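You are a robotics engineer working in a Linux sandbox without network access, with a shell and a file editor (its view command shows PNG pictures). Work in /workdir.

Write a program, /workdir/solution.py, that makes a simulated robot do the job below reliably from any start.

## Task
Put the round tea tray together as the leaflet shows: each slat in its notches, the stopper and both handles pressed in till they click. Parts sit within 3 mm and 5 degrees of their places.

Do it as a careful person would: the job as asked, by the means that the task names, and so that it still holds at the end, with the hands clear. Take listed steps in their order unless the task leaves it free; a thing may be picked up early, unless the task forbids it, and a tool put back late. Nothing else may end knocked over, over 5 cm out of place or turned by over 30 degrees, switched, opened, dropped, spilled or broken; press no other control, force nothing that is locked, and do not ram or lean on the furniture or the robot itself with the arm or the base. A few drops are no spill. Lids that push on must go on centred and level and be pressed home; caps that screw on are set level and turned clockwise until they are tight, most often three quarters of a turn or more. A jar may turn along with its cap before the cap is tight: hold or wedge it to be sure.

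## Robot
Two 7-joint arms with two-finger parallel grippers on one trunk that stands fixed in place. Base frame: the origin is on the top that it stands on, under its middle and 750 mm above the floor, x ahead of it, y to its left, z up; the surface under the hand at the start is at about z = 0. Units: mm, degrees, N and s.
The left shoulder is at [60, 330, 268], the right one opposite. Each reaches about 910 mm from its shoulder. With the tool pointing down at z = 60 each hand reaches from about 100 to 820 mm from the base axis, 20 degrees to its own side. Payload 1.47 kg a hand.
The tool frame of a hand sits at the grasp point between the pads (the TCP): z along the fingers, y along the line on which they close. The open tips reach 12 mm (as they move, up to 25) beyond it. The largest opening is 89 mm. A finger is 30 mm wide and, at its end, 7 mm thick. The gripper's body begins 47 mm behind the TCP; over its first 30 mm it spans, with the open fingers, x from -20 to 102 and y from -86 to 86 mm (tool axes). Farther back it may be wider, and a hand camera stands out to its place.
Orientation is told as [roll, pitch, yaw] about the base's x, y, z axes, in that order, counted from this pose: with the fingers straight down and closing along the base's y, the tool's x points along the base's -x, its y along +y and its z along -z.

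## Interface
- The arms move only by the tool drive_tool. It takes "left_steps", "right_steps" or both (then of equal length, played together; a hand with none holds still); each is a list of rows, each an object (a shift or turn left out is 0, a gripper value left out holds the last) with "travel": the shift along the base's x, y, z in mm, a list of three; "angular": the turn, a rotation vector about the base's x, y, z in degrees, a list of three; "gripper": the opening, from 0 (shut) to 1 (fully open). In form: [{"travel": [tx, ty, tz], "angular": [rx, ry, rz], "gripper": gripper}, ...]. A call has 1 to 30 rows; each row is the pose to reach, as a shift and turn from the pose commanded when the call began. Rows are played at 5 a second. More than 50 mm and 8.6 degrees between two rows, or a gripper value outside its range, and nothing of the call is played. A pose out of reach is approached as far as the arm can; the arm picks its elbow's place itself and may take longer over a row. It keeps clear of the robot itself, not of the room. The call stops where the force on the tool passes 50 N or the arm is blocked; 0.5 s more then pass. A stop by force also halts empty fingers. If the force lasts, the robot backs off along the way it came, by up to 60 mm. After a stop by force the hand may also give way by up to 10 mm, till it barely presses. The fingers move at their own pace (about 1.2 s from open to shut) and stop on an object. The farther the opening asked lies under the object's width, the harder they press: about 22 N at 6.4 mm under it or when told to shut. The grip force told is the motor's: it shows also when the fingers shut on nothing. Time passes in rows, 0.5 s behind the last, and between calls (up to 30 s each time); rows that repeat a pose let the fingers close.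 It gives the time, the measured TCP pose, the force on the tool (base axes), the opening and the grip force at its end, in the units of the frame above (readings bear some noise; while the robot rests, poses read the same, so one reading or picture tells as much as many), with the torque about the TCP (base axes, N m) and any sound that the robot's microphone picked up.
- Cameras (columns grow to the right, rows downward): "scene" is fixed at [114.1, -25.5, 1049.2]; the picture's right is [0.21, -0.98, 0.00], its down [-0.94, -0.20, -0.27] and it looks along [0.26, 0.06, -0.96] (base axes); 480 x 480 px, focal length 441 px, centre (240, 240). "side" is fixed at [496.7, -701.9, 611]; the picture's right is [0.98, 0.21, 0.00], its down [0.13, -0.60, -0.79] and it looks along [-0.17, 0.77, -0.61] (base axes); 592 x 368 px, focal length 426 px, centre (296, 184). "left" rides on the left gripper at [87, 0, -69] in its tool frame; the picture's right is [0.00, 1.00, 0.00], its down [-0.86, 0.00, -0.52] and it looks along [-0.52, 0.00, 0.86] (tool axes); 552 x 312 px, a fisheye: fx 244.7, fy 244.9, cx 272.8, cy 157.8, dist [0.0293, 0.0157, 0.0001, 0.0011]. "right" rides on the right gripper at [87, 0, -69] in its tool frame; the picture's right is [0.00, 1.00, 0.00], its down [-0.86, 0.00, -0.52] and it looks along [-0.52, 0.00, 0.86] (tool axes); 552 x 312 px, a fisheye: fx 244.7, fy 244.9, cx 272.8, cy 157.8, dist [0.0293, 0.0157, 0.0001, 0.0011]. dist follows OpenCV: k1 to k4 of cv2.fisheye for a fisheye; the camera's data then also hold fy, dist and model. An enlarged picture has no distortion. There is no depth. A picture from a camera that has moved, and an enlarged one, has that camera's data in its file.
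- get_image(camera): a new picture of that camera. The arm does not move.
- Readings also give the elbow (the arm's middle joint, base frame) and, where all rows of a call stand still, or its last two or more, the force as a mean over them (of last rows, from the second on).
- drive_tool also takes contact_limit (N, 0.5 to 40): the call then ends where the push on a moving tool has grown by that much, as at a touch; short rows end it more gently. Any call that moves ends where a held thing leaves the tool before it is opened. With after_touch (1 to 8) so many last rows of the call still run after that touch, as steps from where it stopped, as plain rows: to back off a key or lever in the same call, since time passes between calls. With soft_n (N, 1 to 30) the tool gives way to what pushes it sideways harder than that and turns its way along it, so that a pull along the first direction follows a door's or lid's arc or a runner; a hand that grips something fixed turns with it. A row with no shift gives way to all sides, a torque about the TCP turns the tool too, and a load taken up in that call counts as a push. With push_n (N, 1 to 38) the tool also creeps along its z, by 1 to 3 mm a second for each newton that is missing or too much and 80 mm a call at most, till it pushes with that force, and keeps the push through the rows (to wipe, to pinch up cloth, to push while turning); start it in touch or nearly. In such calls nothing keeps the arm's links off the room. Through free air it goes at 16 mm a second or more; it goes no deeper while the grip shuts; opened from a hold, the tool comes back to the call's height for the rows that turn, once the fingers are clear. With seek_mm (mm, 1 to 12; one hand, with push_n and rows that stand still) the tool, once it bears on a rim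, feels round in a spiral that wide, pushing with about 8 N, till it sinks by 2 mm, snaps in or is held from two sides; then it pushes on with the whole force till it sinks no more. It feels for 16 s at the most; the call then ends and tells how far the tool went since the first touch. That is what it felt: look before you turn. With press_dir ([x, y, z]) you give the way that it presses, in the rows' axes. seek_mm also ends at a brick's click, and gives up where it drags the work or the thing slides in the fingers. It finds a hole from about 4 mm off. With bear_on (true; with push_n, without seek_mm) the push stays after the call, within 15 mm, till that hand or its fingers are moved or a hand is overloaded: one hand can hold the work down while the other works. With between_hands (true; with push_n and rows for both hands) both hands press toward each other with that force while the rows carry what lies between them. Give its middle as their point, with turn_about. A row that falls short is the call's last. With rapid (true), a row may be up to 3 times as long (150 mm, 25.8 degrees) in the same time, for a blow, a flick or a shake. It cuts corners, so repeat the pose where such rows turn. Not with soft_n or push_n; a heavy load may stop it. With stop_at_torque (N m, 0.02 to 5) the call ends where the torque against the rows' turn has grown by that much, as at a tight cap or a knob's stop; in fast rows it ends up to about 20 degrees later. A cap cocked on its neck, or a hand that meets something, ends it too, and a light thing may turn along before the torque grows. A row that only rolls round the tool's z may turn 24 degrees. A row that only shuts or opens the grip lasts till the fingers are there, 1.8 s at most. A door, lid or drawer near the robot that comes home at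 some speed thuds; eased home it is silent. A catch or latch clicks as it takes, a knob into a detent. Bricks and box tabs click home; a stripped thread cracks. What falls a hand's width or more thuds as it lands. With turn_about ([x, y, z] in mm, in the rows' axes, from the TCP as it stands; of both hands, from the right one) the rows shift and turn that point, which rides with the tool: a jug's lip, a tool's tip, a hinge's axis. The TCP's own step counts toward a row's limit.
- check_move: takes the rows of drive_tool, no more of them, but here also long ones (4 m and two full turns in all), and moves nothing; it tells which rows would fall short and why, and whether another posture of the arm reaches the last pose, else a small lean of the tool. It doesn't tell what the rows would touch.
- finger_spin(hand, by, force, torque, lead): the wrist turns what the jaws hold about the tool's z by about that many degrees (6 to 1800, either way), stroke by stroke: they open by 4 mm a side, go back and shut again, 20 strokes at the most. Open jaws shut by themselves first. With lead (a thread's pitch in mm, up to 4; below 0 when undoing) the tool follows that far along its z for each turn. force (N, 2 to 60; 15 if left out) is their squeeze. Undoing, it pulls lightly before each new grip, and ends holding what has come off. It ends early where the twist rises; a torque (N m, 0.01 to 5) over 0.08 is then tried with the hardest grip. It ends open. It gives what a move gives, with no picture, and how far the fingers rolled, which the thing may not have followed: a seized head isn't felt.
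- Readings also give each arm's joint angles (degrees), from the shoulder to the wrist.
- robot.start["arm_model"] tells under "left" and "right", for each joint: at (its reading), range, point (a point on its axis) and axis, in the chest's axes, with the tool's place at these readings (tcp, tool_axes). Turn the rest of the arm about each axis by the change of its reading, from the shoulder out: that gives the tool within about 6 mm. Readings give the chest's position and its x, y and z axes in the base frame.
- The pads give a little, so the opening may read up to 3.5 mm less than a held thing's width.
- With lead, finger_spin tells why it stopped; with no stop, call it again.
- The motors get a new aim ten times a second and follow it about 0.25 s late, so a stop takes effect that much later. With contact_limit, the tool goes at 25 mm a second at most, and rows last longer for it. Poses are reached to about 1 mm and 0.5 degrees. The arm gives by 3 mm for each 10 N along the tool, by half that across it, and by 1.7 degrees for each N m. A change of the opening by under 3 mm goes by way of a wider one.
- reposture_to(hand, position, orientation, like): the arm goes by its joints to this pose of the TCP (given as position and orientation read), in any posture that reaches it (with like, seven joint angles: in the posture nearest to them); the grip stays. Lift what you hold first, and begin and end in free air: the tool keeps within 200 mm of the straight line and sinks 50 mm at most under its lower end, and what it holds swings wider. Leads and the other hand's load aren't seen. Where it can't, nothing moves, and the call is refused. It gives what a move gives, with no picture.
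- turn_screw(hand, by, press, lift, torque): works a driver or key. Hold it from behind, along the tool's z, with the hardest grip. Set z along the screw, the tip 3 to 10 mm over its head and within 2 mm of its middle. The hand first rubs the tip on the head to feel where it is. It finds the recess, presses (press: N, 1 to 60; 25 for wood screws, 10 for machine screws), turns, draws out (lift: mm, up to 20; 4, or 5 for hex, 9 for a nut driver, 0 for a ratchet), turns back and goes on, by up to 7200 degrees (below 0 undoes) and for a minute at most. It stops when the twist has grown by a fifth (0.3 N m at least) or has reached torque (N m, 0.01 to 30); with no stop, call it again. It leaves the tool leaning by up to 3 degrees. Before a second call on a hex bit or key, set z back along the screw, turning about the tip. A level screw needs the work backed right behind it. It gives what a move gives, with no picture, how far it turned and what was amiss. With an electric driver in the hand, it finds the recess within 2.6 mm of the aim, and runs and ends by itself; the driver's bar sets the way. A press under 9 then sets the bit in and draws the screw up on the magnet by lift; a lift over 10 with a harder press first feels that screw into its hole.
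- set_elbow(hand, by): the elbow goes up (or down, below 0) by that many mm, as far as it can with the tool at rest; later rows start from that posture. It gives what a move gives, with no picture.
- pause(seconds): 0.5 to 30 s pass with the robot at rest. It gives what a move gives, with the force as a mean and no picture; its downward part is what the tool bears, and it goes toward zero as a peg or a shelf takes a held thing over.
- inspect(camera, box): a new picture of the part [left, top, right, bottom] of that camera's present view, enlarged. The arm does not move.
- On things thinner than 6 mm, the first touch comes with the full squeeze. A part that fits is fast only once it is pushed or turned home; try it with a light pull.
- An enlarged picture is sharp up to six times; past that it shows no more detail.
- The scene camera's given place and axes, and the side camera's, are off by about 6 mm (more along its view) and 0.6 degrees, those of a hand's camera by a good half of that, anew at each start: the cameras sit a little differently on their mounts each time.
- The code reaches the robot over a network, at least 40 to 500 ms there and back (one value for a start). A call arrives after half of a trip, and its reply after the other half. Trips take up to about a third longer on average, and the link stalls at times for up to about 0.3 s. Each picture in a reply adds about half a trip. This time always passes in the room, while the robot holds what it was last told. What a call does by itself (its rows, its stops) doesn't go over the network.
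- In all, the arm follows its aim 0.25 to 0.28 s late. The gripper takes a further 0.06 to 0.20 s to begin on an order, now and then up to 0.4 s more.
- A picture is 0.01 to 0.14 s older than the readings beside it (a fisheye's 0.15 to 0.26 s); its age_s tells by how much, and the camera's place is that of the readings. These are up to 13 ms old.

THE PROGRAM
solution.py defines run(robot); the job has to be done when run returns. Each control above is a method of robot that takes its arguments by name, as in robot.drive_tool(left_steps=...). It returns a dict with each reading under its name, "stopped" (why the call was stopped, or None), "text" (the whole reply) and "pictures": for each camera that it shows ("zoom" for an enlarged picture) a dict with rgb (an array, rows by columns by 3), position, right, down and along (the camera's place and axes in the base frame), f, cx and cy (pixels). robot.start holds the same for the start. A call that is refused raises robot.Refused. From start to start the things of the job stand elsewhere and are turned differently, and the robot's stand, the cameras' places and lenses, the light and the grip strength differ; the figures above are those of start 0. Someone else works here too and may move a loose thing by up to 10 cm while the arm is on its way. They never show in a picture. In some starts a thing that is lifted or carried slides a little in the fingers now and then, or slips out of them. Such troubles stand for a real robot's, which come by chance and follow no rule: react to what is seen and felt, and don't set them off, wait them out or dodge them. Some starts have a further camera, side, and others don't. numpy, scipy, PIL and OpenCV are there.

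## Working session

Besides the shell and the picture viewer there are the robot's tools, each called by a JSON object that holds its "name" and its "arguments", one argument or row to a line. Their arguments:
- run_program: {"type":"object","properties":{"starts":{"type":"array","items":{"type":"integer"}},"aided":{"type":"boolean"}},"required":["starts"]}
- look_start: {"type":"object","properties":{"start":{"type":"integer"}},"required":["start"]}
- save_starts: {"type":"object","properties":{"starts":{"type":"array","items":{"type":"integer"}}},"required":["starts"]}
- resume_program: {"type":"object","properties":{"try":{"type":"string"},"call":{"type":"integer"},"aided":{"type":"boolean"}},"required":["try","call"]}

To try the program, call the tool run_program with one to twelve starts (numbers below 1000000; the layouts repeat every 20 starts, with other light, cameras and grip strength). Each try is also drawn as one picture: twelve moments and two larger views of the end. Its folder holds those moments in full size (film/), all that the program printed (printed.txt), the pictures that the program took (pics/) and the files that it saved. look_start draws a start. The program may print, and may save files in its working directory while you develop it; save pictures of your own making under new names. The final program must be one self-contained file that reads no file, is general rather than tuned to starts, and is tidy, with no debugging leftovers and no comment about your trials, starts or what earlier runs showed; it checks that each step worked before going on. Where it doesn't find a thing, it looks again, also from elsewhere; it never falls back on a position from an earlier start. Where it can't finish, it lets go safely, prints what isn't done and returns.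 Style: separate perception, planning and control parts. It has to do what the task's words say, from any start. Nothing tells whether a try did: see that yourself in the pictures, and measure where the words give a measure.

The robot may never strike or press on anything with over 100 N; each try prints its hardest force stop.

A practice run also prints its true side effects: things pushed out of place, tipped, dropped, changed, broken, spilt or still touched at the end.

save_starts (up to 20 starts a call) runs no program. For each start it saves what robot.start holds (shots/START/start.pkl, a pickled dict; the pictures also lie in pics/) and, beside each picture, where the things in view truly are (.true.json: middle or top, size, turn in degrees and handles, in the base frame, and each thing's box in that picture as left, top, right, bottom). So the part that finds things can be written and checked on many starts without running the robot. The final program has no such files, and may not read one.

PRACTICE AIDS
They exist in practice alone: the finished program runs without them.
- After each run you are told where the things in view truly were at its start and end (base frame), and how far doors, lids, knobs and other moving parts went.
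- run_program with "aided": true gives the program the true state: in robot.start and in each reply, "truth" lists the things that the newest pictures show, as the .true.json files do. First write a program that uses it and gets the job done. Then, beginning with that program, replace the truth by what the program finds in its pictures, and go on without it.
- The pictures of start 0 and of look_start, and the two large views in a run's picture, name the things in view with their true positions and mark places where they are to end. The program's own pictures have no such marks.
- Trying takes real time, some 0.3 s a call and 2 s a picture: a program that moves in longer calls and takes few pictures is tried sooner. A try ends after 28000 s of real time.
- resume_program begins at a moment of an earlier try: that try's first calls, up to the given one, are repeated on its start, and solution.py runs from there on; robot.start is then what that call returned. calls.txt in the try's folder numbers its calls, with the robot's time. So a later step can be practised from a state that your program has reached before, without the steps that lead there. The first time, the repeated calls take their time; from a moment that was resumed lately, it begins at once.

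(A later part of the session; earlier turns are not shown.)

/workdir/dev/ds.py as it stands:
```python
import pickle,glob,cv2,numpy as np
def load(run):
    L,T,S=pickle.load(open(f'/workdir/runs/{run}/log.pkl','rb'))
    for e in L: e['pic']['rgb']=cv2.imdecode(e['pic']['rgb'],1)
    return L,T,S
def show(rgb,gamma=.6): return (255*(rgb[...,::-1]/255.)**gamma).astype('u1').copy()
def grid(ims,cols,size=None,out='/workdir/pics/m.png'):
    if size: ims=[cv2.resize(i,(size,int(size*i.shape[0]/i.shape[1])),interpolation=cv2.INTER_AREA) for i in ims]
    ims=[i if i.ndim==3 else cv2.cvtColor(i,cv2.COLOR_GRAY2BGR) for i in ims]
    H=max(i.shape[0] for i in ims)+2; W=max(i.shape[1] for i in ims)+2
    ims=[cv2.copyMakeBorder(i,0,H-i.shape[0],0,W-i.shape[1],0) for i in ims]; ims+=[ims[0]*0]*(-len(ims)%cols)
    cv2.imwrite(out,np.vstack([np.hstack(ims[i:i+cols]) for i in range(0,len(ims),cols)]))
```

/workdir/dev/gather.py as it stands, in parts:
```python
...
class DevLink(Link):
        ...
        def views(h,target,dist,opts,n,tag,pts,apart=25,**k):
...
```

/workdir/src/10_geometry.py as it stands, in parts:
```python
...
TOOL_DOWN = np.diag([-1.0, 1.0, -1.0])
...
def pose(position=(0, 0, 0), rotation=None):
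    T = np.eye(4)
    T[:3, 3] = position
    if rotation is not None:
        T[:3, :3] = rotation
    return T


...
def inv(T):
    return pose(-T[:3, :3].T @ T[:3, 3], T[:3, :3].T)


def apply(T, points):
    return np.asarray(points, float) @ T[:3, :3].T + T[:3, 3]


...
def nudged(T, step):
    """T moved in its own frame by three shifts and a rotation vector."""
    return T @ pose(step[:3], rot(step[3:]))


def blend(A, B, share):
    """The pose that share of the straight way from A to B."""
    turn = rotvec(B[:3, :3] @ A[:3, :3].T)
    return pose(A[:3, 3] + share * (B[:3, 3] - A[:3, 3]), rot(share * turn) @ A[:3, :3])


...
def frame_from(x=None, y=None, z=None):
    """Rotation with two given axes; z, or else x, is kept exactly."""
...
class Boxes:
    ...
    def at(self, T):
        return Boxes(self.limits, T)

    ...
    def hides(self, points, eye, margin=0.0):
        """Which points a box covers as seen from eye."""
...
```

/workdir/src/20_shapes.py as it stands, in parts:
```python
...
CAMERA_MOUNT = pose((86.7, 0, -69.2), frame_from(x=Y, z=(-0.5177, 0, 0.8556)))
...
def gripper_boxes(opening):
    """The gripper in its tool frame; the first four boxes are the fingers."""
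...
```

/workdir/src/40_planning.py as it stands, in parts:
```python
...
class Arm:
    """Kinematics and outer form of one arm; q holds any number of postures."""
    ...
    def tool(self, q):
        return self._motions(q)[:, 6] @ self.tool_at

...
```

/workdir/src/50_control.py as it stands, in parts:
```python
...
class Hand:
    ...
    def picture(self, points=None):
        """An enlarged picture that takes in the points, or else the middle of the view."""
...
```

{"name": "run_program", "arguments": {
  "starts": [12,13,14,15,16,17,18,19],
  "aided": true
}}

```text
start 12: the program ran to its end; ended at 177 s after 155 calls; force stops 0; side effects: none; picture: runs/008_start12/film.png
truly, at the start (base frame, mm): longest dark slat middle [267.0, 280.0, 20.0], turned 0.0 degrees; long pale slat middle [266.0, 214.0, 20.0], turned 167.0 degrees; long pale slat middle [267.0, 338.0, 20.0], turned 0.0 degrees; short dark slat middle [321.0, 399.0, 17.0], turned -148.0 degrees; short dark slat middle [267.0, 309.0, 20.0], turned 0.0 degrees; short pale slat middle [510.0, 231.0, 7.0], turned 164.0 degrees; short pale slat middle [444.0, 372.0, 7.0], turned 178.0 degrees; notched bearer middle [247.0, -109.0, 20.0], turned 1.0 degrees; notched bearer middle [210.0, -175.0, 18.0], turned 0.0 degrees; brass handle middle [352.0, -198.0, 10.0], turned 10.0 degrees; brass handle middle [154.0, -309.0, 22.0], turned 47.0 degrees; red drain stopper middle [157.0, -239.0, 19.0], turned 8.0 degrees; kettle lid button middle [452.0, -145.0, 148.0], slid to -0.0 (shut 0.0, open 3.0); kettle lid middle [456.0, -122.0, 207.0], turned to 80.0 degrees (shut 0.0, open 80.0); leather tray middle [584.0, -511.0, 11.0], turned -89.0 degrees; kettle switch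 middle [451.0, -151.0, 16.0], turned to 0.0 degrees (shut 0.0, open 14.0)
truly, at the end (base frame, mm): longest dark slat middle [267.0, 280.0, 20.0], turned 0.0 degrees; long pale slat middle [266.0, 214.0, 20.0], turned 167.0 degrees; long pale slat middle [267.0, 338.0, 20.0], turned 0.0 degrees; short dark slat middle [321.0, 399.0, 17.0], turned -148.0 degrees; short dark slat middle [267.0, 309.0, 20.0], turned 0.0 degrees; short pale slat middle [510.0, 231.0, 7.0], turned 164.0 degrees; short pale slat middle [444.0, 372.0, 7.0], turned 178.0 degrees; notched bearer middle [247.0, -109.0, 20.0], turned 1.0 degrees; notched bearer middle [210.0, -175.0, 18.0], turned 0.0 degrees; brass handle middle [352.0, -198.0, 10.0], turned 10.0 degrees; brass handle middle [154.0, -309.0, 22.0], turned 47.0 degrees; red drain stopper middle [157.0, -239.0, 19.0], turned 8.0 degrees; kettle lid middle [456.0, -122.0, 207.0], turned to 80.0 degrees (shut 0.0, open 80.0); kettle lid button middle [452.0, -145.0, 148.0], slid to -0.0 (shut 0.0, open 3.0); slat board middle [312.0, 280.0, 7.0], turned -90.0 degrees; cleaning cloth middle [345.0, -411.0, 5.0]
truly, parts that move: kettle lid button slides from 0 (shut) to 3 (open) mm: -0 at the start, -0 to -0 on the way, -0 at the end; kettle lid turns from 0 (shut) to 80 (open) degrees: 80 at the start, 80 to 80 on the way, 80 at the end; kettle switch turns from 0 (shut) to 14 (open) degrees: 0 at the start, 0 to 0 on the way, 0 at the end; earbud case lid turns from 0 (shut) to 100 (open) degrees: -0 at the start, -0 to -0 on the way, -0 at the end; top desk drawer slides from 0 (shut) to 360 (open) mm: 0 at the start, 0 to 0 on the way, 0 at the end
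survey 34.5 82.78889322280884
tub [] [-50.  50.]
12 parts
end 176.6 376.7481334209442 8.102218513 64

start 13: the program ran to its end; ended at 192 s after 154 calls; force stops 0; side effects: none; picture: runs/008_start13/film.png
truly, at the start (base frame, mm): longest dark slat middle [162.0, 182.0, 15.0], turned 179.0 degrees; long pale slat middle [267.0, 122.0, 20.0], turned 0.0 degrees; long pale slat middle [327.0, 299.0, 7.0], turned -176.0 degrees; short dark slat middle [248.0, 368.0, 17.0], turned 22.0 degrees; short dark slat middle [267.0, 209.0, 20.0], turned 0.0 degrees; short pale slat middle [485.0, 183.0, 7.0], turned 103.0 degrees; short pale slat middle [364.0, 178.0, 15.0], turned -95.0 degrees; notched bearer middle [213.0, -186.0, 9.0], turned -14.0 degrees; notched bearer middle [160.0, -412.0, 17.0], turned 86.0 degrees; brass handle middle [422.0, -336.0, 22.0], turned 9.0 degrees; brass handle middle [328.0, -359.0, 27.0], turned 37.0 degrees; red drain stopper middle [285.0, -285.0, 19.0], turned 121.0 degrees; kettle lid middle [456.0, -222.0, 207.0], turned to 80.0 degrees (shut 0.0, open 80.0); kettle lid button middle [452.0, -245.0, 148.0], slid to -0.0 (shut 0.0, open 3.0); electric kettle middle [461.0, -190.0, 74.0], turned -99.0 degrees; stoneware cup middle [418.0, -63.0, 35.0], turned 111.0 degrees
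truly, at the end (base frame, mm): longest dark slat middle [162.0, 182.0, 15.0], turned 179.0 degrees; long pale slat middle [267.0, 122.0, 20.0], turned 0.0 degrees; long pale slat middle [327.0, 299.0, 7.0], turned -176.0 degrees; short dark slat middle [248.0, 368.0, 17.0], turned 22.0 degrees; short dark slat middle [267.0, 209.0, 20.0], turned 0.0 degrees; short pale slat middle [485.0, 183.0, 7.0], turned 103.0 degrees; short pale slat middle [364.0, 178.0, 15.0], turned -95.0 degrees; notched bearer middle [213.0, -186.0, 9.0], turned -14.0 degrees; notched bearer middle [160.0, -412.0, 17.0], turned 86.0 degrees; brass handle middle [422.0, -336.0, 22.0], turned 9.0 degrees; brass handle middle [328.0, -359.0, 27.0], turned 37.0 degrees; red drain stopper middle [285.0, -285.0, 19.0], turned 121.0 degrees; kettle lid middle [456.0, -222.0, 207.0], turned to 80.0 degrees (shut 0.0, open 80.0); kettle lid button middle [452.0, -245.0, 148.0], slid to -0.0 (shut 0.0, open 3.0); earbud case lid middle [382.0, 396.0, 20.0], turned to -0.0 degrees (shut 0.0, open 100.0); bearer board middle [252.0, -282.0, 9.0], turned -90.0 degrees
truly, parts that move: kettle lid turns from 0 (shut) to 80 (open) degrees: 80 at the start, 80 to 80 on the way, 80 at the end; kettle lid button slides from 0 (shut) to 3 (open) mm: -0 at the start, -0 to -0 on the way, -0 at the end; earbud case lid turns from 0 (shut) to 100 (open) degrees: -0 at the start, -0 to -0 on the way, -0 at the end; kettle switch turns from 0 (shut) to 14 (open) degrees: 0 at the start, 0 to 0 on the way, 0 at the end
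survey 39.9 83.98107862472534
tub [] [-50. -50.]
12 parts
end 191.5 384.2345507144928 9.175586776 64

start 14: the program ran to its end; ended at 178 s after 147 calls; force stops 0; side effects: none; picture: runs/008_start14/film.png
truly, at the start (base frame, mm): longest dark slat middle [477.0, 283.0, 7.0], turned -91.0 degrees; long pale slat middle [267.0, 222.0, 20.0], turned 0.0 degrees; long pale slat middle [267.0, 338.0, 20.0], turned 0.0 degrees; short dark slat middle [267.0, 251.0, 20.0], turned 0.0 degrees; short dark slat middle [255.0, 398.0, 16.0], turned -29.0 degrees; short pale slat middle [397.0, 280.0, 20.0], turned -90.0 degrees; short pale slat middle [437.0, 280.0, 20.0], turned -90.0 degrees; notched bearer middle [267.0, -111.0, 21.0], turned 8.0 degrees; notched bearer middle [252.0, -156.0, 20.0], turned 0.0 degrees; brass handle middle [272.0, -271.0, 22.0], turned 97.0 degrees; brass handle middle [194.0, -254.0, 13.0], turned 110.0 degrees; red drain stopper middle [354.0, -244.0, 11.0], turned 71.0 degrees; kettle lid middle [456.0, -122.0, 207.0], turned to 80.0 degrees (shut 0.0, open 80.0); kettle lid button middle [452.0, -145.0, 148.0], slid to -0.0 (shut 0.0, open 3.0); electric kettle middle [461.0, -90.0, 74.0], turned -99.0 degrees; stoneware cup middle [419.0, 37.0, 35.0], turned 111.0 degrees
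truly, at the end (base frame, mm): longest dark slat middle [477.0, 283.0, 7.0], turned -91.0 degrees; long pale slat middle [267.0, 222.0, 20.0], turned 0.0 degrees; long pale slat middle [267.0, 338.0, 20.0], turned 0.0 degrees; short dark slat middle [267.0, 251.0, 20.0], turned 0.0 degrees; short dark slat middle [255.0, 398.0, 16.0], turned -29.0 degrees; short pale slat middle [397.0, 280.0, 20.0], turned -90.0 degrees; short pale slat middle [437.0, 280.0, 20.0], turned -90.0 degrees; notched bearer middle [267.0, -111.0, 21.0], turned 8.0 degrees; notched bearer middle [252.0, -156.0, 20.0], turned 0.0 degrees; brass handle middle [272.0, -271.0, 22.0], turned 97.0 degrees; brass handle middle [194.0, -254.0, 13.0], turned 110.0 degrees; red drain stopper middle [354.0, -244.0, 11.0], turned 71.0 degrees; kettle lid middle [456.0, -122.0, 207.0], turned to 80.0 degrees (shut 0.0, open 80.0); kettle lid button middle [452.0, -145.0, 148.0], slid to -0.0 (shut 0.0, open 3.0); slat board middle [312.0, 280.0, 7.0], turned -90.0 degrees; cleaning cloth middle [345.0, -411.0, 5.0]
truly, parts that move: kettle lid turns from 0 (shut) to 80 (open) degrees: 80 at the start, 80 to 80 on the way, 80 at the end; kettle lid button slides from 0 (shut) to 3 (open) mm: -0 at the start, -0 to -0 on the way, -0 at the end; earbud case lid turns from 0 (shut) to 100 (open) degrees: -0 at the start, -0 to -0 on the way, -0 at the end; kettle switch turns from 0 (shut) to 14 (open) degrees: 0 at the start, 0 to 0 on the way, 0 at the end
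survey 34.4 81.24769687652588
tub [] [-50.  50.]
12 parts
end 178.0 373.2335364818573 7.191525224 64

start 15: the program ran to its end; ended at 166 s after 149 calls; force stops 0; side effects: none; picture: runs/008_start15/film.png
truly, at the start (base frame, mm): longest dark slat middle [317.0, 180.0, 20.0], turned 0.0 degrees; long pale slat middle [248.0, 111.0, 18.0], turned 21.0 degrees; long pale slat middle [221.0, 290.0, 13.0], turned 124.0 degrees; short dark slat middle [375.0, 301.0, 18.0], turned -107.0 degrees; short dark slat middle [317.0, 209.0, 20.0], turned 0.0 degrees; short pale slat middle [548.0, 184.0, 7.0], turned 93.0 degrees; short pale slat middle [446.0, 268.0, 14.0], turned 115.0 degrees; notched bearer middle [296.0, -203.0, 20.0], turned -2.0 degrees; notched bearer middle [295.0, -239.0, 20.0], turned -2.0 degrees; brass handle middle [302.0, -279.0, 30.0], turned -73.0 degrees; brass handle middle [184.0, -276.0, 10.0], turned -180.0 degrees; red drain stopper middle [435.0, -321.0, 11.0], turned 117.0 degrees; kettle lid middle [506.0, -222.0, 207.0], turned to 80.0 degrees (shut 0.0, open 80.0); earbud case lid middle [432.0, 396.0, 20.0], turned to -0.0 degrees (shut 0.0, open 100.0); earbud case middle [432.0, 396.0, 7.0], turned -66.0 degrees; kettle lid button middle [502.0, -245.0, 148.0], slid to -0.0 (shut 0.0, open 3.0)
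truly, at the end (base frame, mm): longest dark slat middle [317.0, 180.0, 20.0], turned 0.0 degrees; long pale slat middle [248.0, 111.0, 18.0], turned 21.0 degrees; long pale slat middle [221.0, 290.0, 13.0], turned 124.0 degrees; short dark slat middle [375.0, 301.0, 18.0], turned -107.0 degrees; short dark slat middle [317.0, 209.0, 20.0], turned 0.0 degrees; short pale slat middle [548.0, 184.0, 7.0], turned 93.0 degrees; short pale slat middle [446.0, 268.0, 14.0], turned 115.0 degrees; notched bearer middle [296.0, -203.0, 20.0], turned -2.0 degrees; notched bearer middle [295.0, -239.0, 20.0], turned -2.0 degrees; brass handle middle [302.0, -279.0, 30.0], turned -73.0 degrees; brass handle middle [184.0, -276.0, 10.0], turned -180.0 degrees; red drain stopper middle [435.0, -321.0, 11.0], turned 117.0 degrees; kettle lid middle [506.0, -222.0, 207.0], turned to 80.0 degrees (shut 0.0, open 80.0); kettle lid button middle [502.0, -245.0, 148.0], slid to -0.0 (shut 0.0, open 3.0); mobile phone middle [313.0, 329.0, 5.0], turned -84.0 degrees; bearer board middle [295.0, -265.0, 9.0], turned -92.0 degrees
truly, parts that move: kettle lid turns from 0 (shut) to 80 (open) degrees: 80 at the start, 80 to 80 on the way, 80 at the end; earbud case lid turns from 0 (shut) to 100 (open) degrees: -0 at the start, -0 to -0 on the way, -0 at the end; kettle lid button slides from 0 (shut) to 3 (open) mm: -0 at the start, -0 to -0 on the way, -0 at the end; kettle switch turns from 0 (shut) to 14 (open) degrees: 0 at the start, 0 to 0 on the way, 0 at the end
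survey 33.0 80.17600655555725
tub [] [  0. -50.]
12 parts
part no clear way for the right hand
end 166.3 365.92352509498596 9.592224688 64

start 16: the program ran to its end; ended at 177 s after 148 calls; force stops 0; side effects: none; picture: runs/008_start16/film.png
truly, at the start (base frame, mm): longest dark slat middle [442.0, 249.0, 15.0], turned -10.0 degrees; long pale slat middle [221.0, 227.0, 20.0], turned -11.0 degrees; long pale slat middle [242.0, 403.0, 17.0], turned 110.0 degrees; short dark slat middle [234.0, 271.0, 20.0], turned 172.0 degrees; short dark slat middle [467.0, 207.0, 15.0], turned -177.0 degrees; short pale slat middle [354.0, 377.0, 17.0], turned -99.0 degrees; short pale slat middle [444.0, 320.0, 15.0], turned -42.0 degrees; notched bearer middle [274.0, -160.0, 20.0], turned 6.0 degrees; notched bearer middle [278.0, -196.0, 20.0], turned 6.0 degrees; brass handle middle [360.0, -291.0, 16.0], turned 96.0 degrees; brass handle middle [455.0, -291.0, 22.0], turned -15.0 degrees; red drain stopper middle [301.0, -345.0, 11.0], turned -5.0 degrees; kettle lid middle [506.0, -172.0, 207.0], turned to 80.0 degrees (shut 0.0, open 80.0); kettle lid button middle [502.0, -195.0, 148.0], slid to -0.0 (shut 0.0, open 3.0); stoneware cup middle [468.0, -13.0, 35.0], turned 111.0 degrees; electric kettle middle [511.0, -140.0, 74.0], turned -99.0 degrees
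truly, at the end (base frame, mm): longest dark slat middle [442.0, 249.0, 15.0], turned -10.0 degrees; long pale slat middle [221.0, 227.0, 20.0], turned -11.0 degrees; long pale slat middle [242.0, 403.0, 17.0], turned 110.0 degrees; short dark slat middle [234.0, 271.0, 20.0], turned 172.0 degrees; short dark slat middle [467.0, 207.0, 15.0], turned -177.0 degrees; short pale slat middle [354.0, 377.0, 17.0], turned -99.0 degrees; short pale slat middle [444.0, 320.0, 15.0], turned -42.0 degrees; notched bearer middle [274.0, -160.0, 20.0], turned 6.0 degrees; notched bearer middle [278.0, -196.0, 20.0], turned 6.0 degrees; brass handle middle [360.0, -291.0, 16.0], turned 96.0 degrees; brass handle middle [455.0, -291.0, 22.0], turned -15.0 degrees; red drain stopper middle [301.0, -345.0, 11.0], turned -5.0 degrees; kettle lid middle [506.0, -172.0, 207.0], turned to 80.0 degrees (shut 0.0, open 80.0); kettle lid button middle [502.0, -195.0, 148.0], slid to -0.0 (shut 0.0, open 3.0); slat board middle [321.0, 263.0, 7.0], turned -97.0 degrees; mobile phone middle [292.0, 417.0, 5.0], turned -91.0 degrees
truly, parts that move: kettle lid turns from 0 (shut) to 80 (open) degrees: 80 at the start, 80 to 80 on the way, 80 at the end; kettle lid button slides from 0 (shut) to 3 (open) mm: -0 at the start, -0 to -0 on the way, -0 at the end; earbud case lid turns from 0 (shut) to 100 (open) degrees: -0 at the start, -0 to -0 on the way, -0 at the end; kettle switch turns from 0 (shut) to 14 (open) degrees: 0 at the start, 0 to 0 on the way, 0 at the end
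survey 35.1 80.86816692352295
tub [] [0. 0.]
12 parts
end 177.3 367.82828640937805 7.221901138 64

start 17: the program ran to its end; ended at 194 s after 153 calls; force stops 0; side effects: none; picture: runs/008_start17/film.png
truly, at the start (base frame, mm): longest dark slat middle [317.0, 180.0, 20.0], turned 0.0 degrees; long pale slat middle [265.0, 65.0, 7.0], turned -6.0 degrees; long pale slat middle [317.0, 238.0, 20.0], turned 0.0 degrees; short dark slat middle [543.0, 243.0, 7.0], turned -103.0 degrees; short dark slat middle [317.0, 209.0, 20.0], turned 0.0 degrees; short pale slat middle [379.0, 300.0, 12.0], turned 120.0 degrees; short pale slat middle [302.0, 300.0, 17.0], turned -71.0 degrees; notched bearer middle [302.0, -220.0, 20.0], turned 0.0 degrees; notched bearer middle [332.0, -194.0, 12.0], turned 177.0 degrees; brass handle middle [236.0, -291.0, 30.0], turned 88.0 degrees; brass handle middle [420.0, -337.0, 10.0], turned 124.0 degrees; red drain stopper middle [219.0, -408.0, 11.0], turned 79.0 degrees; kettle lid middle [506.0, -222.0, 207.0], turned to 80.0 degrees (shut 0.0, open 80.0); kettle lid button middle [502.0, -245.0, 148.0], slid to -0.0 (shut 0.0, open 3.0); stoneware cup middle [468.0, -63.0, 35.0], turned 111.0 degrees; electric kettle middle [511.0, -190.0, 74.0], turned -99.0 degrees
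truly, at the end (base frame, mm): longest dark slat middle [317.0, 180.0, 20.0], turned 0.0 degrees; long pale slat middle [265.0, 65.0, 7.0], turned -6.0 degrees; long pale slat middle [317.0, 238.0, 20.0], turned 0.0 degrees; short dark slat middle [543.0, 243.0, 7.0], turned -103.0 degrees; short dark slat middle [317.0, 209.0, 20.0], turned 0.0 degrees; short pale slat middle [379.0, 300.0, 12.0], turned 120.0 degrees; short pale slat middle [302.0, 300.0, 17.0], turned -71.0 degrees; notched bearer middle [302.0, -220.0, 20.0], turned 0.0 degrees; notched bearer middle [332.0, -194.0, 12.0], turned 177.0 degrees; brass handle middle [236.0, -291.0, 30.0], turned 88.0 degrees; brass handle middle [420.0, -337.0, 10.0], turned 124.0 degrees; red drain stopper middle [219.0, -408.0, 11.0], turned 79.0 degrees; kettle lid middle [506.0, -222.0, 207.0], turned to 80.0 degrees (shut 0.0, open 80.0); kettle lid button middle [502.0, -245.0, 148.0], slid to -0.0 (shut 0.0, open 3.0); mobile phone middle [280.0, 332.0, 5.0], turned -89.0 degrees; bearer board middle [302.0, -282.0, 9.0], turned -90.0 degrees
truly, parts that move: kettle lid turns from 0 (shut) to 80 (open) degrees: 80 at the start, 80 to 80 on the way, 80 at the end; kettle lid button slides from 0 (shut) to 3 (open) mm: -0 at the start, -0 to -0 on the way, -0 at the end; earbud case lid turns from 0 (shut) to 100 (open) degrees: -0 at the start, -0 to -0 on the way, -0 at the end; kettle switch turns from 0 (shut) to 14 (open) degrees: 0 at the start, 0 to 0 on the way, 0 at the end
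survey 38.6 85.41914939880371
tub [] [  0. -50.]
12 parts
end 193.5 382.082307100296 8.227780553 64

start 18: the program ran to its end; ended at 272 s after 165 calls; force stops 0; side effects: none; picture: runs/008_start18/film.png
truly, at the start (base frame, mm): longest dark slat middle [267.0, 180.0, 20.0], turned 0.0 degrees; long pale slat middle [267.0, 122.0, 20.0], turned 0.0 degrees; long pale slat middle [370.0, 286.0, 13.0], turned 80.0 degrees; short dark slat middle [267.0, 151.0, 20.0], turned 0.0 degrees; short dark slat middle [216.0, 307.0, 17.0], turned 145.0 degrees; short pale slat middle [478.0, 253.0, 13.0], turned 157.0 degrees; short pale slat middle [536.0, 170.0, 7.0], turned 105.0 degrees; notched bearer middle [243.0, -208.0, 20.0], turned 1.0 degrees; notched bearer middle [243.0, -244.0, 20.0], turned 1.0 degrees; brass handle middle [363.0, -211.0, 22.0], turned 7.0 degrees; brass handle middle [254.0, -328.0, 30.0], turned 106.0 degrees; red drain stopper middle [406.0, -330.0, 11.0], turned -19.0 degrees; kettle lid middle [456.0, -222.0, 207.0], turned to 80.0 degrees (shut 0.0, open 80.0); kettle lid button middle [452.0, -245.0, 148.0], slid to -0.0 (shut 0.0, open 3.0); electric kettle middle [461.0, -190.0, 74.0], turned -99.0 degrees; stoneware cup middle [418.0, -63.0, 35.0], turned 111.0 degrees
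truly, at the end (base frame, mm): longest dark slat middle [267.0, 180.0, 20.0], turned 0.0 degrees; long pale slat middle [267.0, 122.0, 20.0], turned 0.0 degrees; long pale slat middle [370.0, 286.0, 13.0], turned 80.0 degrees; short dark slat middle [267.0, 151.0, 20.0], turned 0.0 degrees; short dark slat middle [216.0, 307.0, 17.0], turned 145.0 degrees; short pale slat middle [478.0, 253.0, 13.0], turned 157.0 degrees; short pale slat middle [536.0, 170.0, 7.0], turned 105.0 degrees; notched bearer middle [243.0, -208.0, 20.0], turned 1.0 degrees; notched bearer middle [243.0, -244.0, 20.0], turned 1.0 degrees; brass handle middle [363.0, -211.0, 22.0], turned 7.0 degrees; brass handle middle [254.0, -328.0, 30.0], turned 106.0 degrees; red drain stopper middle [406.0, -330.0, 11.0], turned -19.0 degrees; kettle lid middle [456.0, -222.0, 207.0], turned to 80.0 degrees (shut 0.0, open 80.0); kettle lid button middle [452.0, -245.0, 148.0], slid to -0.0 (shut 0.0, open 3.0); earbud case lid middle [382.0, 396.0, 20.0], turned to -0.0 degrees (shut 0.0, open 100.0); mobile phone middle [263.0, 329.0, 5.0], turned -84.0 degrees
truly, parts that move: kettle lid turns from 0 (shut) to 80 (open) degrees: 80 at the start, 80 to 80 on the way, 80 at the end; kettle lid button slides from 0 (shut) to 3 (open) mm: -0 at the start, -0 to -0 on the way, -0 at the end; earbud case lid turns from 0 (shut) to 100 (open) degrees: -0 at the start, -0 to -0 on the way, -0 at the end; kettle switch turns from 0 (shut) to 14 (open) degrees: 0 at the start, 0 to 0 on the way, 0 at the end
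survey 53.2 95.44980525970459
tub [] [-50. -50.]
12 parts
end 271.5 471.0008134841919 10.62035028 64

start 19: the program ran to its end; ended at 168 s after 148 calls; force stops 0; side effects: none; picture: runs/008_start19/film.png
truly, at the start (base frame, mm): longest dark slat middle [319.0, 229.0, 20.0], turned 0.0 degrees; long pale slat middle [319.0, 171.0, 20.0], turned 0.0 degrees; long pale slat middle [396.0, 300.0, 19.0], turned 5.0 degrees; short dark slat middle [319.0, 200.0, 20.0], turned 0.0 degrees; short dark slat middle [232.0, 322.0, 16.0], turned 95.0 degrees; short pale slat middle [325.0, 378.0, 17.0], turned 26.0 degrees; short pale slat middle [544.0, 215.0, 11.0], turned 134.0 degrees; notched bearer middle [290.0, -240.0, 20.0], turned -93.0 degrees; notched bearer middle [278.0, -136.0, 12.0], turned 179.0 degrees; brass handle middle [233.0, -245.0, 30.0], turned -135.0 degrees; brass handle middle [396.0, -333.0, 10.0], turned 66.0 degrees; red drain stopper middle [258.0, -191.0, 18.0], turned 113.0 degrees; kettle lid middle [506.0, -172.0, 207.0], turned to 80.0 degrees (shut 0.0, open 80.0); kettle lid button middle [502.0, -195.0, 148.0], slid to -0.0 (shut 0.0, open 3.0); electric kettle middle [511.0, -140.0, 74.0], turned -99.0 degrees; stoneware cup middle [568.0, -13.0, 35.0], turned -23.0 degrees
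truly, at the end (base frame, mm): longest dark slat middle [319.0, 229.0, 20.0], turned 0.0 degrees; long pale slat middle [319.0, 171.0, 20.0], turned 0.0 degrees; long pale slat middle [396.0, 300.0, 19.0], turned 5.0 degrees; short dark slat middle [319.0, 200.0, 20.0], turned 0.0 degrees; short dark slat middle [232.0, 322.0, 16.0], turned 95.0 degrees; short pale slat middle [325.0, 378.0, 17.0], turned 26.0 degrees; short pale slat middle [544.0, 215.0, 11.0], turned 134.0 degrees; notched bearer middle [290.0, -240.0, 20.0], turned -93.0 degrees; notched bearer middle [278.0, -136.0, 12.0], turned 179.0 degrees; brass handle middle [233.0, -245.0, 30.0], turned -135.0 degrees; brass handle middle [396.0, -333.0, 10.0], turned 66.0 degrees; red drain stopper middle [258.0, -191.0, 18.0], turned 113.0 degrees; kettle lid middle [506.0, -172.0, 207.0], turned to 80.0 degrees (shut 0.0, open 80.0); kettle lid button middle [502.0, -195.0, 148.0], slid to -0.0 (shut 0.0, open 3.0); mobile phone middle [304.0, 403.0, 5.0], turned -63.0 degrees; bearer board middle [302.0, -232.0, 9.0], turned -90.0 degrees
truly, parts that move: kettle lid turns from 0 (shut) to 80 (open) degrees: 80 at the start, 80 to 80 on the way, 80 at the end; kettle lid button slides from 0 (shut) to 3 (open) mm: -0 at the start, -0 to -0 on the way, -0 at the end; earbud case lid turns from 0 (shut) to 100 (open) degrees: -0 at the start, -0 to -0 on the way, -0 at the end; kettle switch turns from 0 (shut) to 14 (open) degrees: 0 at the start, 0 to 0 on the way, 0 at the end
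survey 34.4 82.84793448448181
tub [] [0. 0.]
12 parts
end 168.0 360.96947169303894 7.322328106 64
```

```bash
cd /workdir; cat >> dev/ds.py <<'E'
RUNS={int(r.split('start')[1]):r.split('/')[-1] for r in sorted(glob.glob('/workdir/runs/00[678]_start*'))}
def layout(i): return load(RUNS[i])
PARTS=('slat','bearer','handle','stopper')
def parts(T): return [t for t in T if t['name'].endswith(PARTS)]
np.set_printoptions(precision=2,suppress=True,linewidth=200)
E
python - <<'E'
import sys; sys.path.insert(0,'/workdir/dev')
from ds import *
ims=[]
for i in (1,5,6,12,13,16):
    L,T,S=layout(i); V=[e for e in L if e['tag']=='survey' and e['k']==0]
    ims+=[show(V[j]['pic']['rgb'],.7) for j in (5,2)]
grid(ims,4,400)
E
```

```text
(no output)
```

View /workdir/pics/m.png

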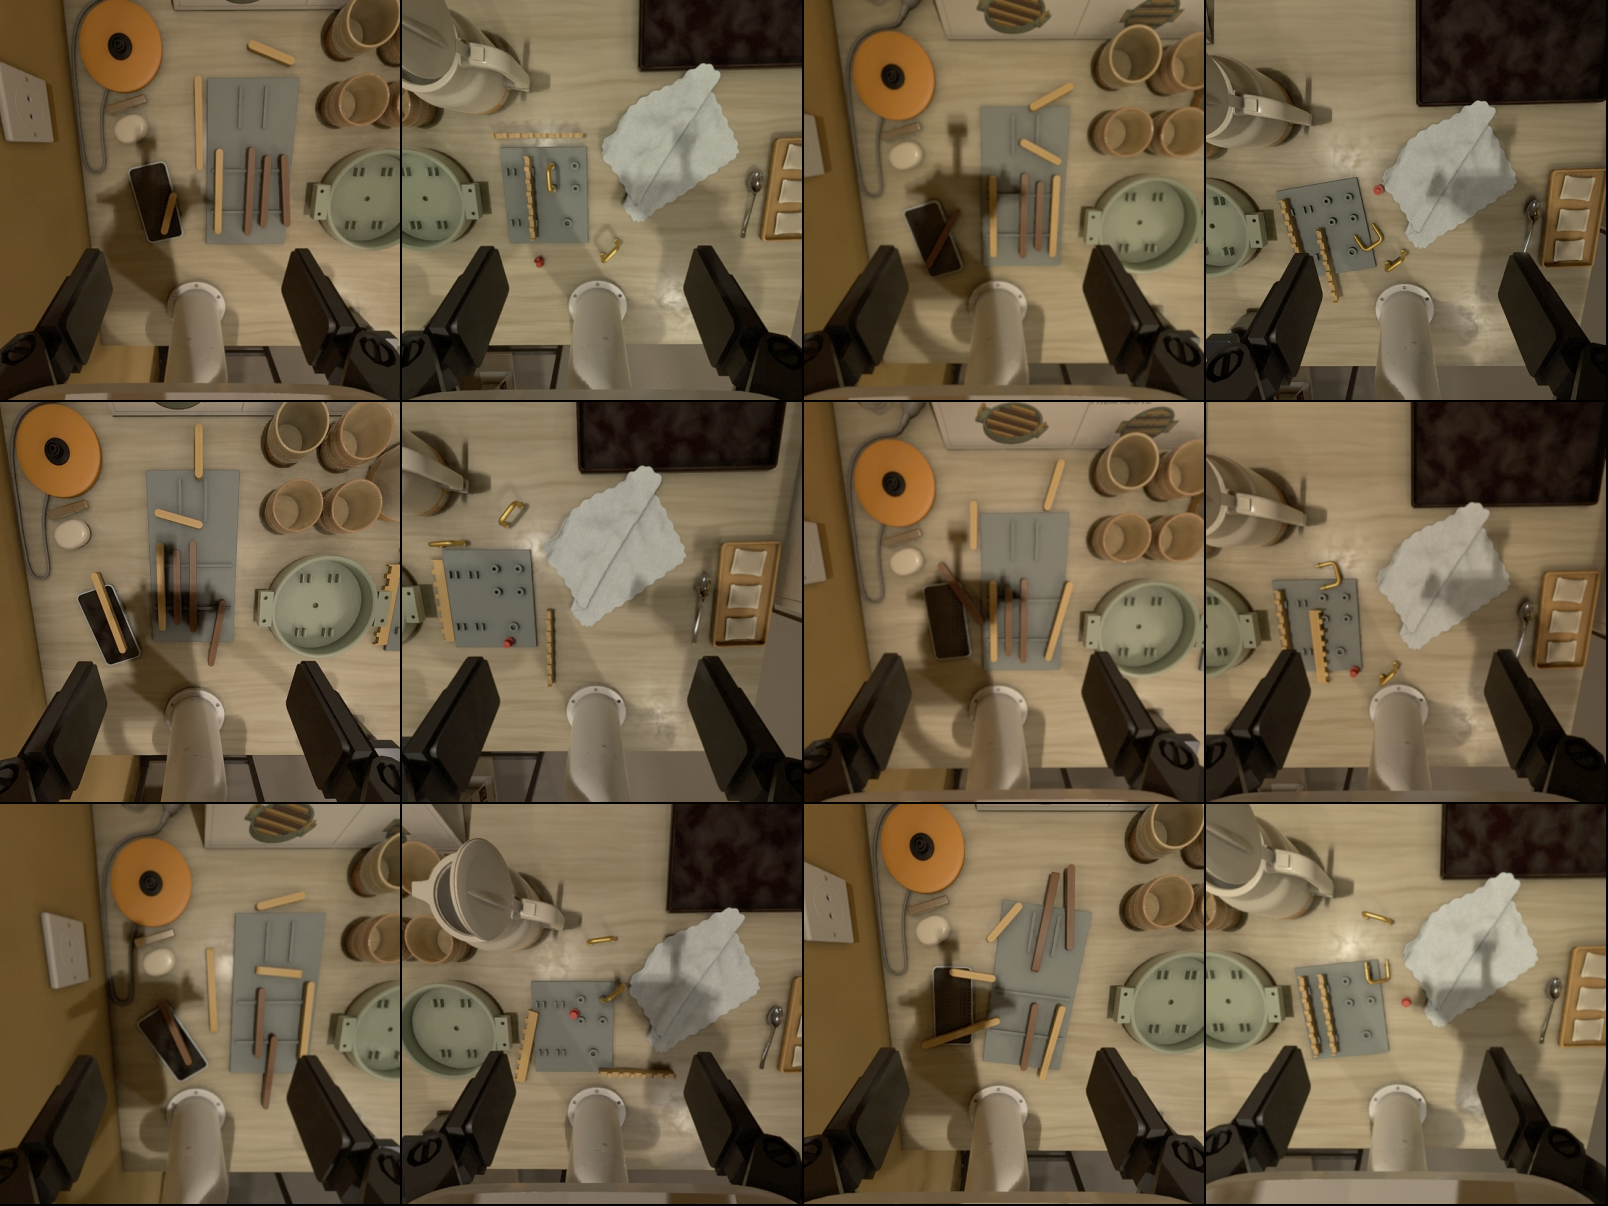

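```bash
cd /workdir; python - <<'E'
import sys; sys.path.insert(0,'/workdir/dev')
from ds import *
ims=[]
for i,j in ((5,5),(12,5),(5,2),(13,2)):
    L,T,S=layout(i); V=[e for e in L if e['tag']=='survey' and e['k']==0]
    im=cv2.GaussianBlur(V[j]['pic']['rgb'].astype('f4'),(0,0),.8); l=np.log(im+6)
    a=l[...,0]-l[...,1]; b=l[...,1]-l[...,2]; m=im.sum(2)>200; a-=np.median(a[m]); b-=np.median(b[m])
    ims+=[show(V[j]['pic']['rgb']),np.clip(100+a*400,0,255).astype('u1'),np.clip(100+b*300,0,255).astype('u1')]
grid(ims,6,330)
# colour statistics
for i in range(20):
    L,T,S=layout(i); out=[]
    for side in('right','left'):
        ms=[]
        for e in L:
            if e['tag']=='survey' and e['side']==side and e['k']==0:
                im=e['pic']['rgb'].astype('f4'); l=np.log(im+6); m=im.sum(2)>200
                ms.append((np.median((l[...,0]-l[...,1])[m]),np.median((l[...,1]-l[...,2])[m]),np.median(im.mean(2)[m])))
        out.append(np.array(ms).T.ravel())
    if i<6: print(i,*out)
E
```

```text
0 [ 0.15  0.14  0.15  0.32  0.31  0.31 89.   96.33 91.33] [ 0.16  0.14  0.16  0.35  0.3   0.35 82.67 81.67 81.33]
1 [ 0.13  0.13  0.13  0.35  0.34  0.35 95.   94.67 92.  ] [ 0.19  0.18  0.19  0.36  0.32  0.36 82.33 77.67 82.  ]
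2 [ 0.15  0.15  0.15  0.33  0.32  0.33 90.   89.   88.  ] [ 0.14  0.13  0.14  0.3   0.27  0.29 82.33 79.   84.67]
3 [  0.17   0.17   0.18   0.37   0.36   0.36 106.33  98.   108.  ] [ 0.13  0.11  0.14  0.32  0.26  0.34 96.   88.   83.33]
4 [  0.13   0.13   0.13   0.34   0.33   0.33 112.   116.   117.  ] [ 0.11  0.1   0.11  0.35  0.29  0.34 79.33 79.   84.  ]
5 [ 0.15  0.15  0.15  0.35  0.33  0.34 96.   99.   90.33] [ 0.18  0.16  0.18  0.39  0.34  0.41 91.   95.33 89.  ]
```

View /workdir/pics/m.png

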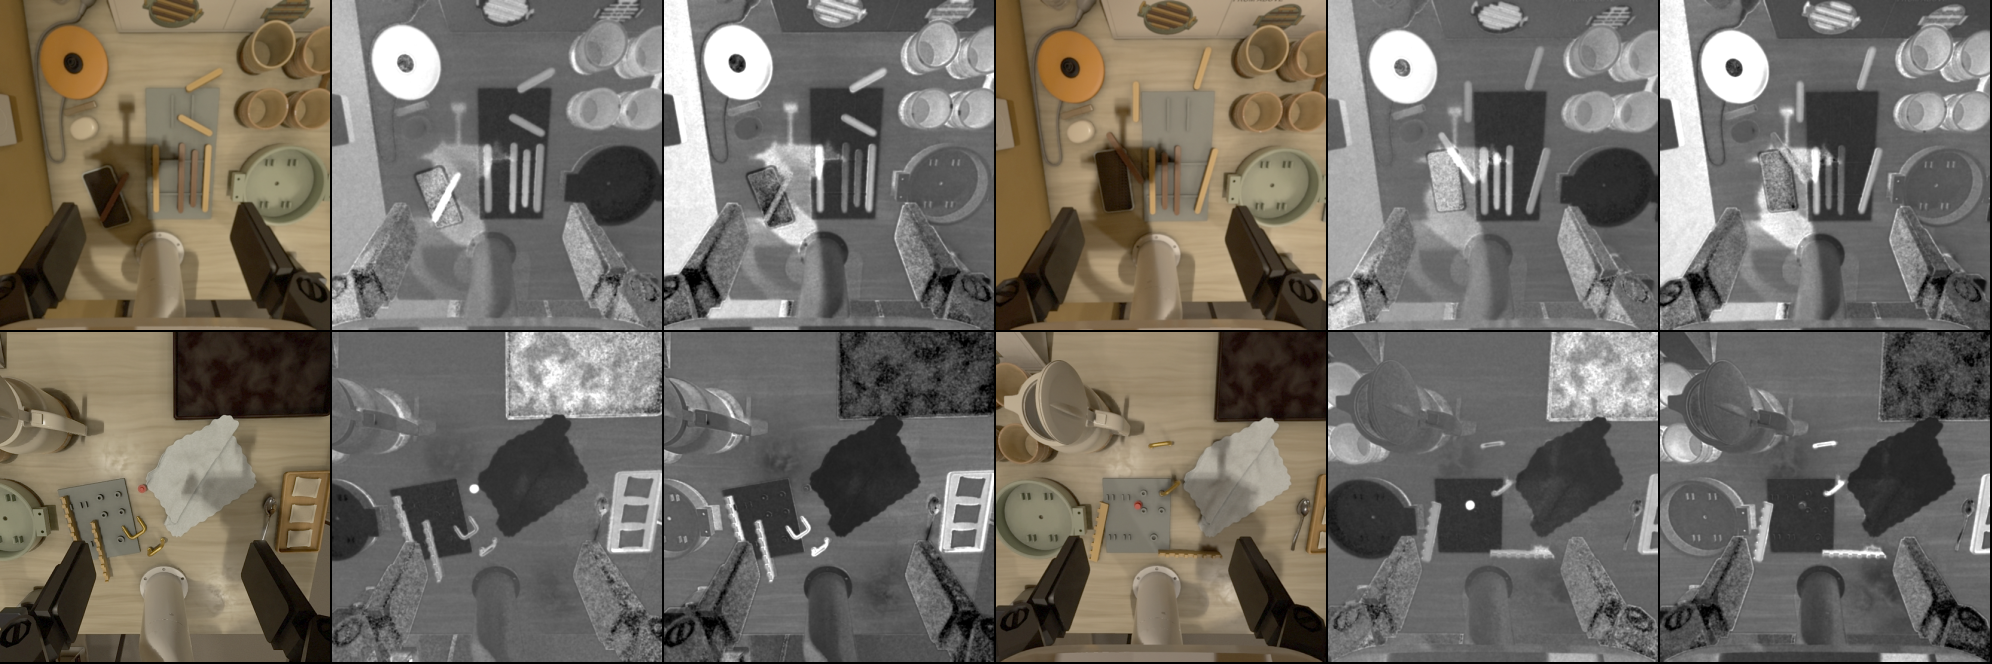

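```bash
cd /workdir; cat > src/30_perception.py <<'E'
# ======================================================================
# Perception: pictures, tall things, the tub and the parts
# ======================================================================

def tint(red=0.0, yellow=0.0, light=0.0):
    """Weights on log R, G, B that measure red over green, green over blue, and brightness."""
    return np.array([red, yellow - red, -yellow], np.float32) + np.float32(light / 3)


LIGHT = tint(light=1)


class View:
    """An enlarged picture of a hand camera, with the grippers that may cover things in it."""

    def __init__(self, picture, T, hand, shields):
        self.mounted, self.hand, self.shields = T, hand, shields
        self.f, self.centre = picture["f"], np.array([picture["cx"], picture["cy"]]) - 0.5
        self.log = np.log(cv2.GaussianBlur(picture["rgb"].astype(np.float32), (0, 0), 0.7) + 6)
        self.size = np.array(self.log.shape[1::-1])

    @property
    def T(self):
        return nudged(self.mounted, self.hand.camera_error)

    def project(self, points, T=None):
        """Pixels of the points, and the mm that a pixel spans there."""
        seen = apply(inv(self.T if T is None else T), points)
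        scale = np.maximum(seen[..., 2], 1) / self.f
        return self.centre + seen[..., :2] / scale[..., None], scale

    def rays(self, pixels):
        return np.concatenate([(pixels - self.centre) / self.f, np.ones_like(pixels[..., :1])], -1) @ self.T[:3, :3].T

    def sample(self, pixels, image=None):
        pixels = pixels.astype(np.float32)
        return cv2.remap(self.log if image is None else image, pixels[..., 0], pixels[..., 1], cv2.INTER_LINEAR,
                         borderMode=cv2.BORDER_REPLICATE)

    def open_mask(self):
        """The pixels that no gripper covers."""
        mask = np.ones(self.size[::-1], np.uint8)
        for shield in self.shields:
            for corners in shield.corners():
                cut = np.linspace(corners[:, None], corners[None], 9).reshape(-1, 3)
                pixels, scale = self.project(cut)
                pixels = pixels[scale * self.f > 12]
                if len(pixels) > 2:
                    cv2.fillConvexPoly(mask, cv2.convexHull(pixels.astype(np.int32)), 0)
        mask[[0, -1]] = mask[:, [0, -1]] = 0
        return cv2.erode(mask, np.ones((15, 15), np.uint8))

    def shows(self, points, pixels):
        shown = ((pixels > 4) & (pixels < self.size - 5)).all(1)
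        for shield in self.shields:
            shown &= ~shield.hides(points, self.T[:3, 3], 0.3)
        return shown


class Plan:
    """A level grid over the table, on which pictures are laid."""

    def __init__(self, views, height, cell=2.0):
        feet = np.array([view.T[:2, 3] for view in views])
        self.corner, self.cell = np.maximum(feet.min(0) - 380, (60, -700)), cell
        counts = (np.minimum(feet.max(0) + 300, (720, 700)) - self.corner) / cell
        self.points = self.place(np.moveaxis(np.indices(counts.astype(int)), 0, -1), height)
        self.layers = []
        for view in views:
            pixels = view.project(self.points)[0]
            self.layers.append((view.sample(pixels), view.sample(pixels, view.open_mask()) > 0))

    def place(self, cells, height):
        cells = np.asarray(cells, float)
        return np.concatenate([self.corner + self.cell * cells, np.full_like(cells[..., :1], height)], -1)

    def cells(self, points):
        return (points[..., :2] - self.corner) / self.cell

    def fuse(self, measure):
        """Mean of a measure over the pictures, where the better lit ones count more."""
        total = weight = 1e-6
        for log, seen in self.layers:
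            if seen.any():
                light = log @ LIGHT
                share = seen * np.exp(2 * cv2.blur(light - np.median(light[seen]), (9, 9)))
                total, weight = total + share * measure(log, seen), weight + share
        return (total / weight).astype(np.float32)


def tall_points(views, floor=48.0):
    """Points on things taller than the parts, by a plane sweep through nearby pictures."""
    def texture(view):
        small = cv2.resize(view.log, None, fx=0.5, fy=0.5, interpolation=cv2.INTER_AREA)
        detail = small - cv2.GaussianBlur(small, (0, 0), 2.5)
        return np.dstack([detail @ LIGHT, view.open_mask()[::2, ::2]])

    main, eye = views[0], views[0].T[:3, 3]
    (own, seen), others = np.moveaxis(texture(main), 2, 0), [(view, texture(view)) for view in views[1:]]
    rays = main.rays(2 * np.moveaxis(np.indices(own.shape)[::-1], 0, -1) + 0.5)
    heights = eye[2] - 1 / np.linspace(1 / (eye[2] + 150), 1 / (eye[2] - 310), 90)
    frame = np.array([(0, 0), (0, 99), (99, 99), (99, 0)])
    energy, costs = cv2.blur(own * own, (7, 7)), []
    for height in heights:
        corners = rays[frame[:, 1], frame[:, 0]]
        corners = eye + corners * (height - eye[2]) / corners[:, 2:]
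        worst = 0
        for view, image in others:
            warp = cv2.getPerspectiveTransform(np.float32(view.project(corners)[0] - 0.5) / 2, np.float32(frame))
            theirs, covered = np.moveaxis(cv2.warpPerspective(image, warp, own.shape[::-1]), 2, 0)
            cost = cv2.blur((own - theirs) ** 2, (7, 7)) / (energy + cv2.blur(theirs * theirs, (7, 7)) + 1e-4)
            worst = np.maximum(worst, np.where(covered > 0.99, cost, -1 if height < floor and height > -10 else 1))
        costs.append(worst)
    costs = np.array(costs, np.float32)
    best, least = costs.argmin(0), costs.min(0)
    rival = np.where(np.abs(np.arange(len(heights))[:, None, None] - best) > 3, costs, 1).min(0)
    low = costs[heights < floor - 12].min(0)
    sure = (seen > 0) & (energy > 3e-4) & (least < 0.2) & (least < 0.7 * rival) & (least < 0.5 * low)
    sure &= (heights[best] > floor) & (best < len(heights) - 1)
    points = eye + rays[sure] * ((heights[best[sure]] - eye[2]) / rays[sure][:, 2])[:, None]
    return points[cKDTree(points).query_ball_point(points, 12, return_length=True) >= 25] if sure.any() else points
E
cat > dev/env.py <<'E'
import sys,time; sys.path.insert(0,'/workdir/dev')
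from ds import *
for f in ['00_head','10_geometry','20_shapes','30_perception','40_planning']: exec(compile(open(f'/workdir/src/{f}.py').read(),f,'exec'))
cv2.setNumThreads(1)
class FakeHand:
    def __init__(s,side): s.side=side; s.camera_error=np.zeros(6)
def toolT(r,s): return pose(r[s+'_position'],Rotation.from_euler('xyz',r[s+'_orientation'],degrees=True).as_matrix()@TOOL_DOWN)
def mkview(e,H,mode='mix',S=None):
    p=e['pic']; s=e['side']; C=pose(p['position'],frame_from(x=p['right'],z=p['along'])); Tt=toolT(e['read'],s)
    if mode=='tcp': C=Tt@CAMERA_MOUNT
    if mode=='mix': C=blend(C,Tt@CAMERA_MOUNT,.5)
    if mode=='fk': C=Arm(s,S).tool(np.array(e['read'][s+'_joint angles']))[0]@CAMERA_MOUNT
    v=View(p,C,H[s],[gripper_boxes(e['read'][s+'_opening']).at(Tt)]); v.rgb=p['rgb']; v.e=e; return v
def shift_of(T):
    return np.array([t for t in T if t['name']=='electric kettle'][0]['centre'][:2])-(511,-140)
def hands(): return {s:FakeHand(s) for s in('left','right')}
E
cat > dev/t_tall.py <<'E'
from env import *
ims=[]
for i in map(int,sys.argv[1:]):
    L,T,S=layout(i); H=hands(); V=[mkview(e,H) for e in L if e['tag']=='survey']; d=shift_of(T); t=time.time()
    P=[tall_points(V[k:k+3]) for k in range(0,len(V),3)]; print(i,[len(p) for p in P],time.time()-t)
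    P=np.vstack(P); P=P[np.argsort(P[:,2])]
    im=np.zeros((450,700,3),'u1'); col=cv2.applyColorMap(np.clip(P[:,2]/300*255,0,255).astype('u1')[:,None],cv2.COLORMAP_JET)[:,0]
    u=np.clip(((700-P[:,1])/2).astype(int),0,699); v=np.clip(((850-P[:,0])/2).astype(int),0,449); im[v,u]=col
    for c,r in [((511,-140),62),((302,0),95)]+[((x,y),38) for x in(468,568) for y in(-13,75)]:
        c=c+d; cv2.circle(im,(int((700-c[1])/2),int((850-c[0])/2)),r//2,(255,255,255))
    for t in parts(T): cv2.drawMarker(im,(int((700-t['centre'][1])/2),int((850-t['centre'][0])/2)),(255,0,255),0,6)
    ims.append(im)
grid(ims,2)
E
cd dev; python t_tall.py 0 5 13 7
```

```text
0 [4196, 1364, 1360, 5578, 10803, 1974] 5.349949598312378
5 [3885, 883, 861, 9671, 14819, 1765] 3.6604909896850586
13 [5285, 1448, 884, 5991, 10023, 1604] 3.5364766120910645
7 [2884, 312, 8, 4246, 11617, 673] 3.5401201248168945
```

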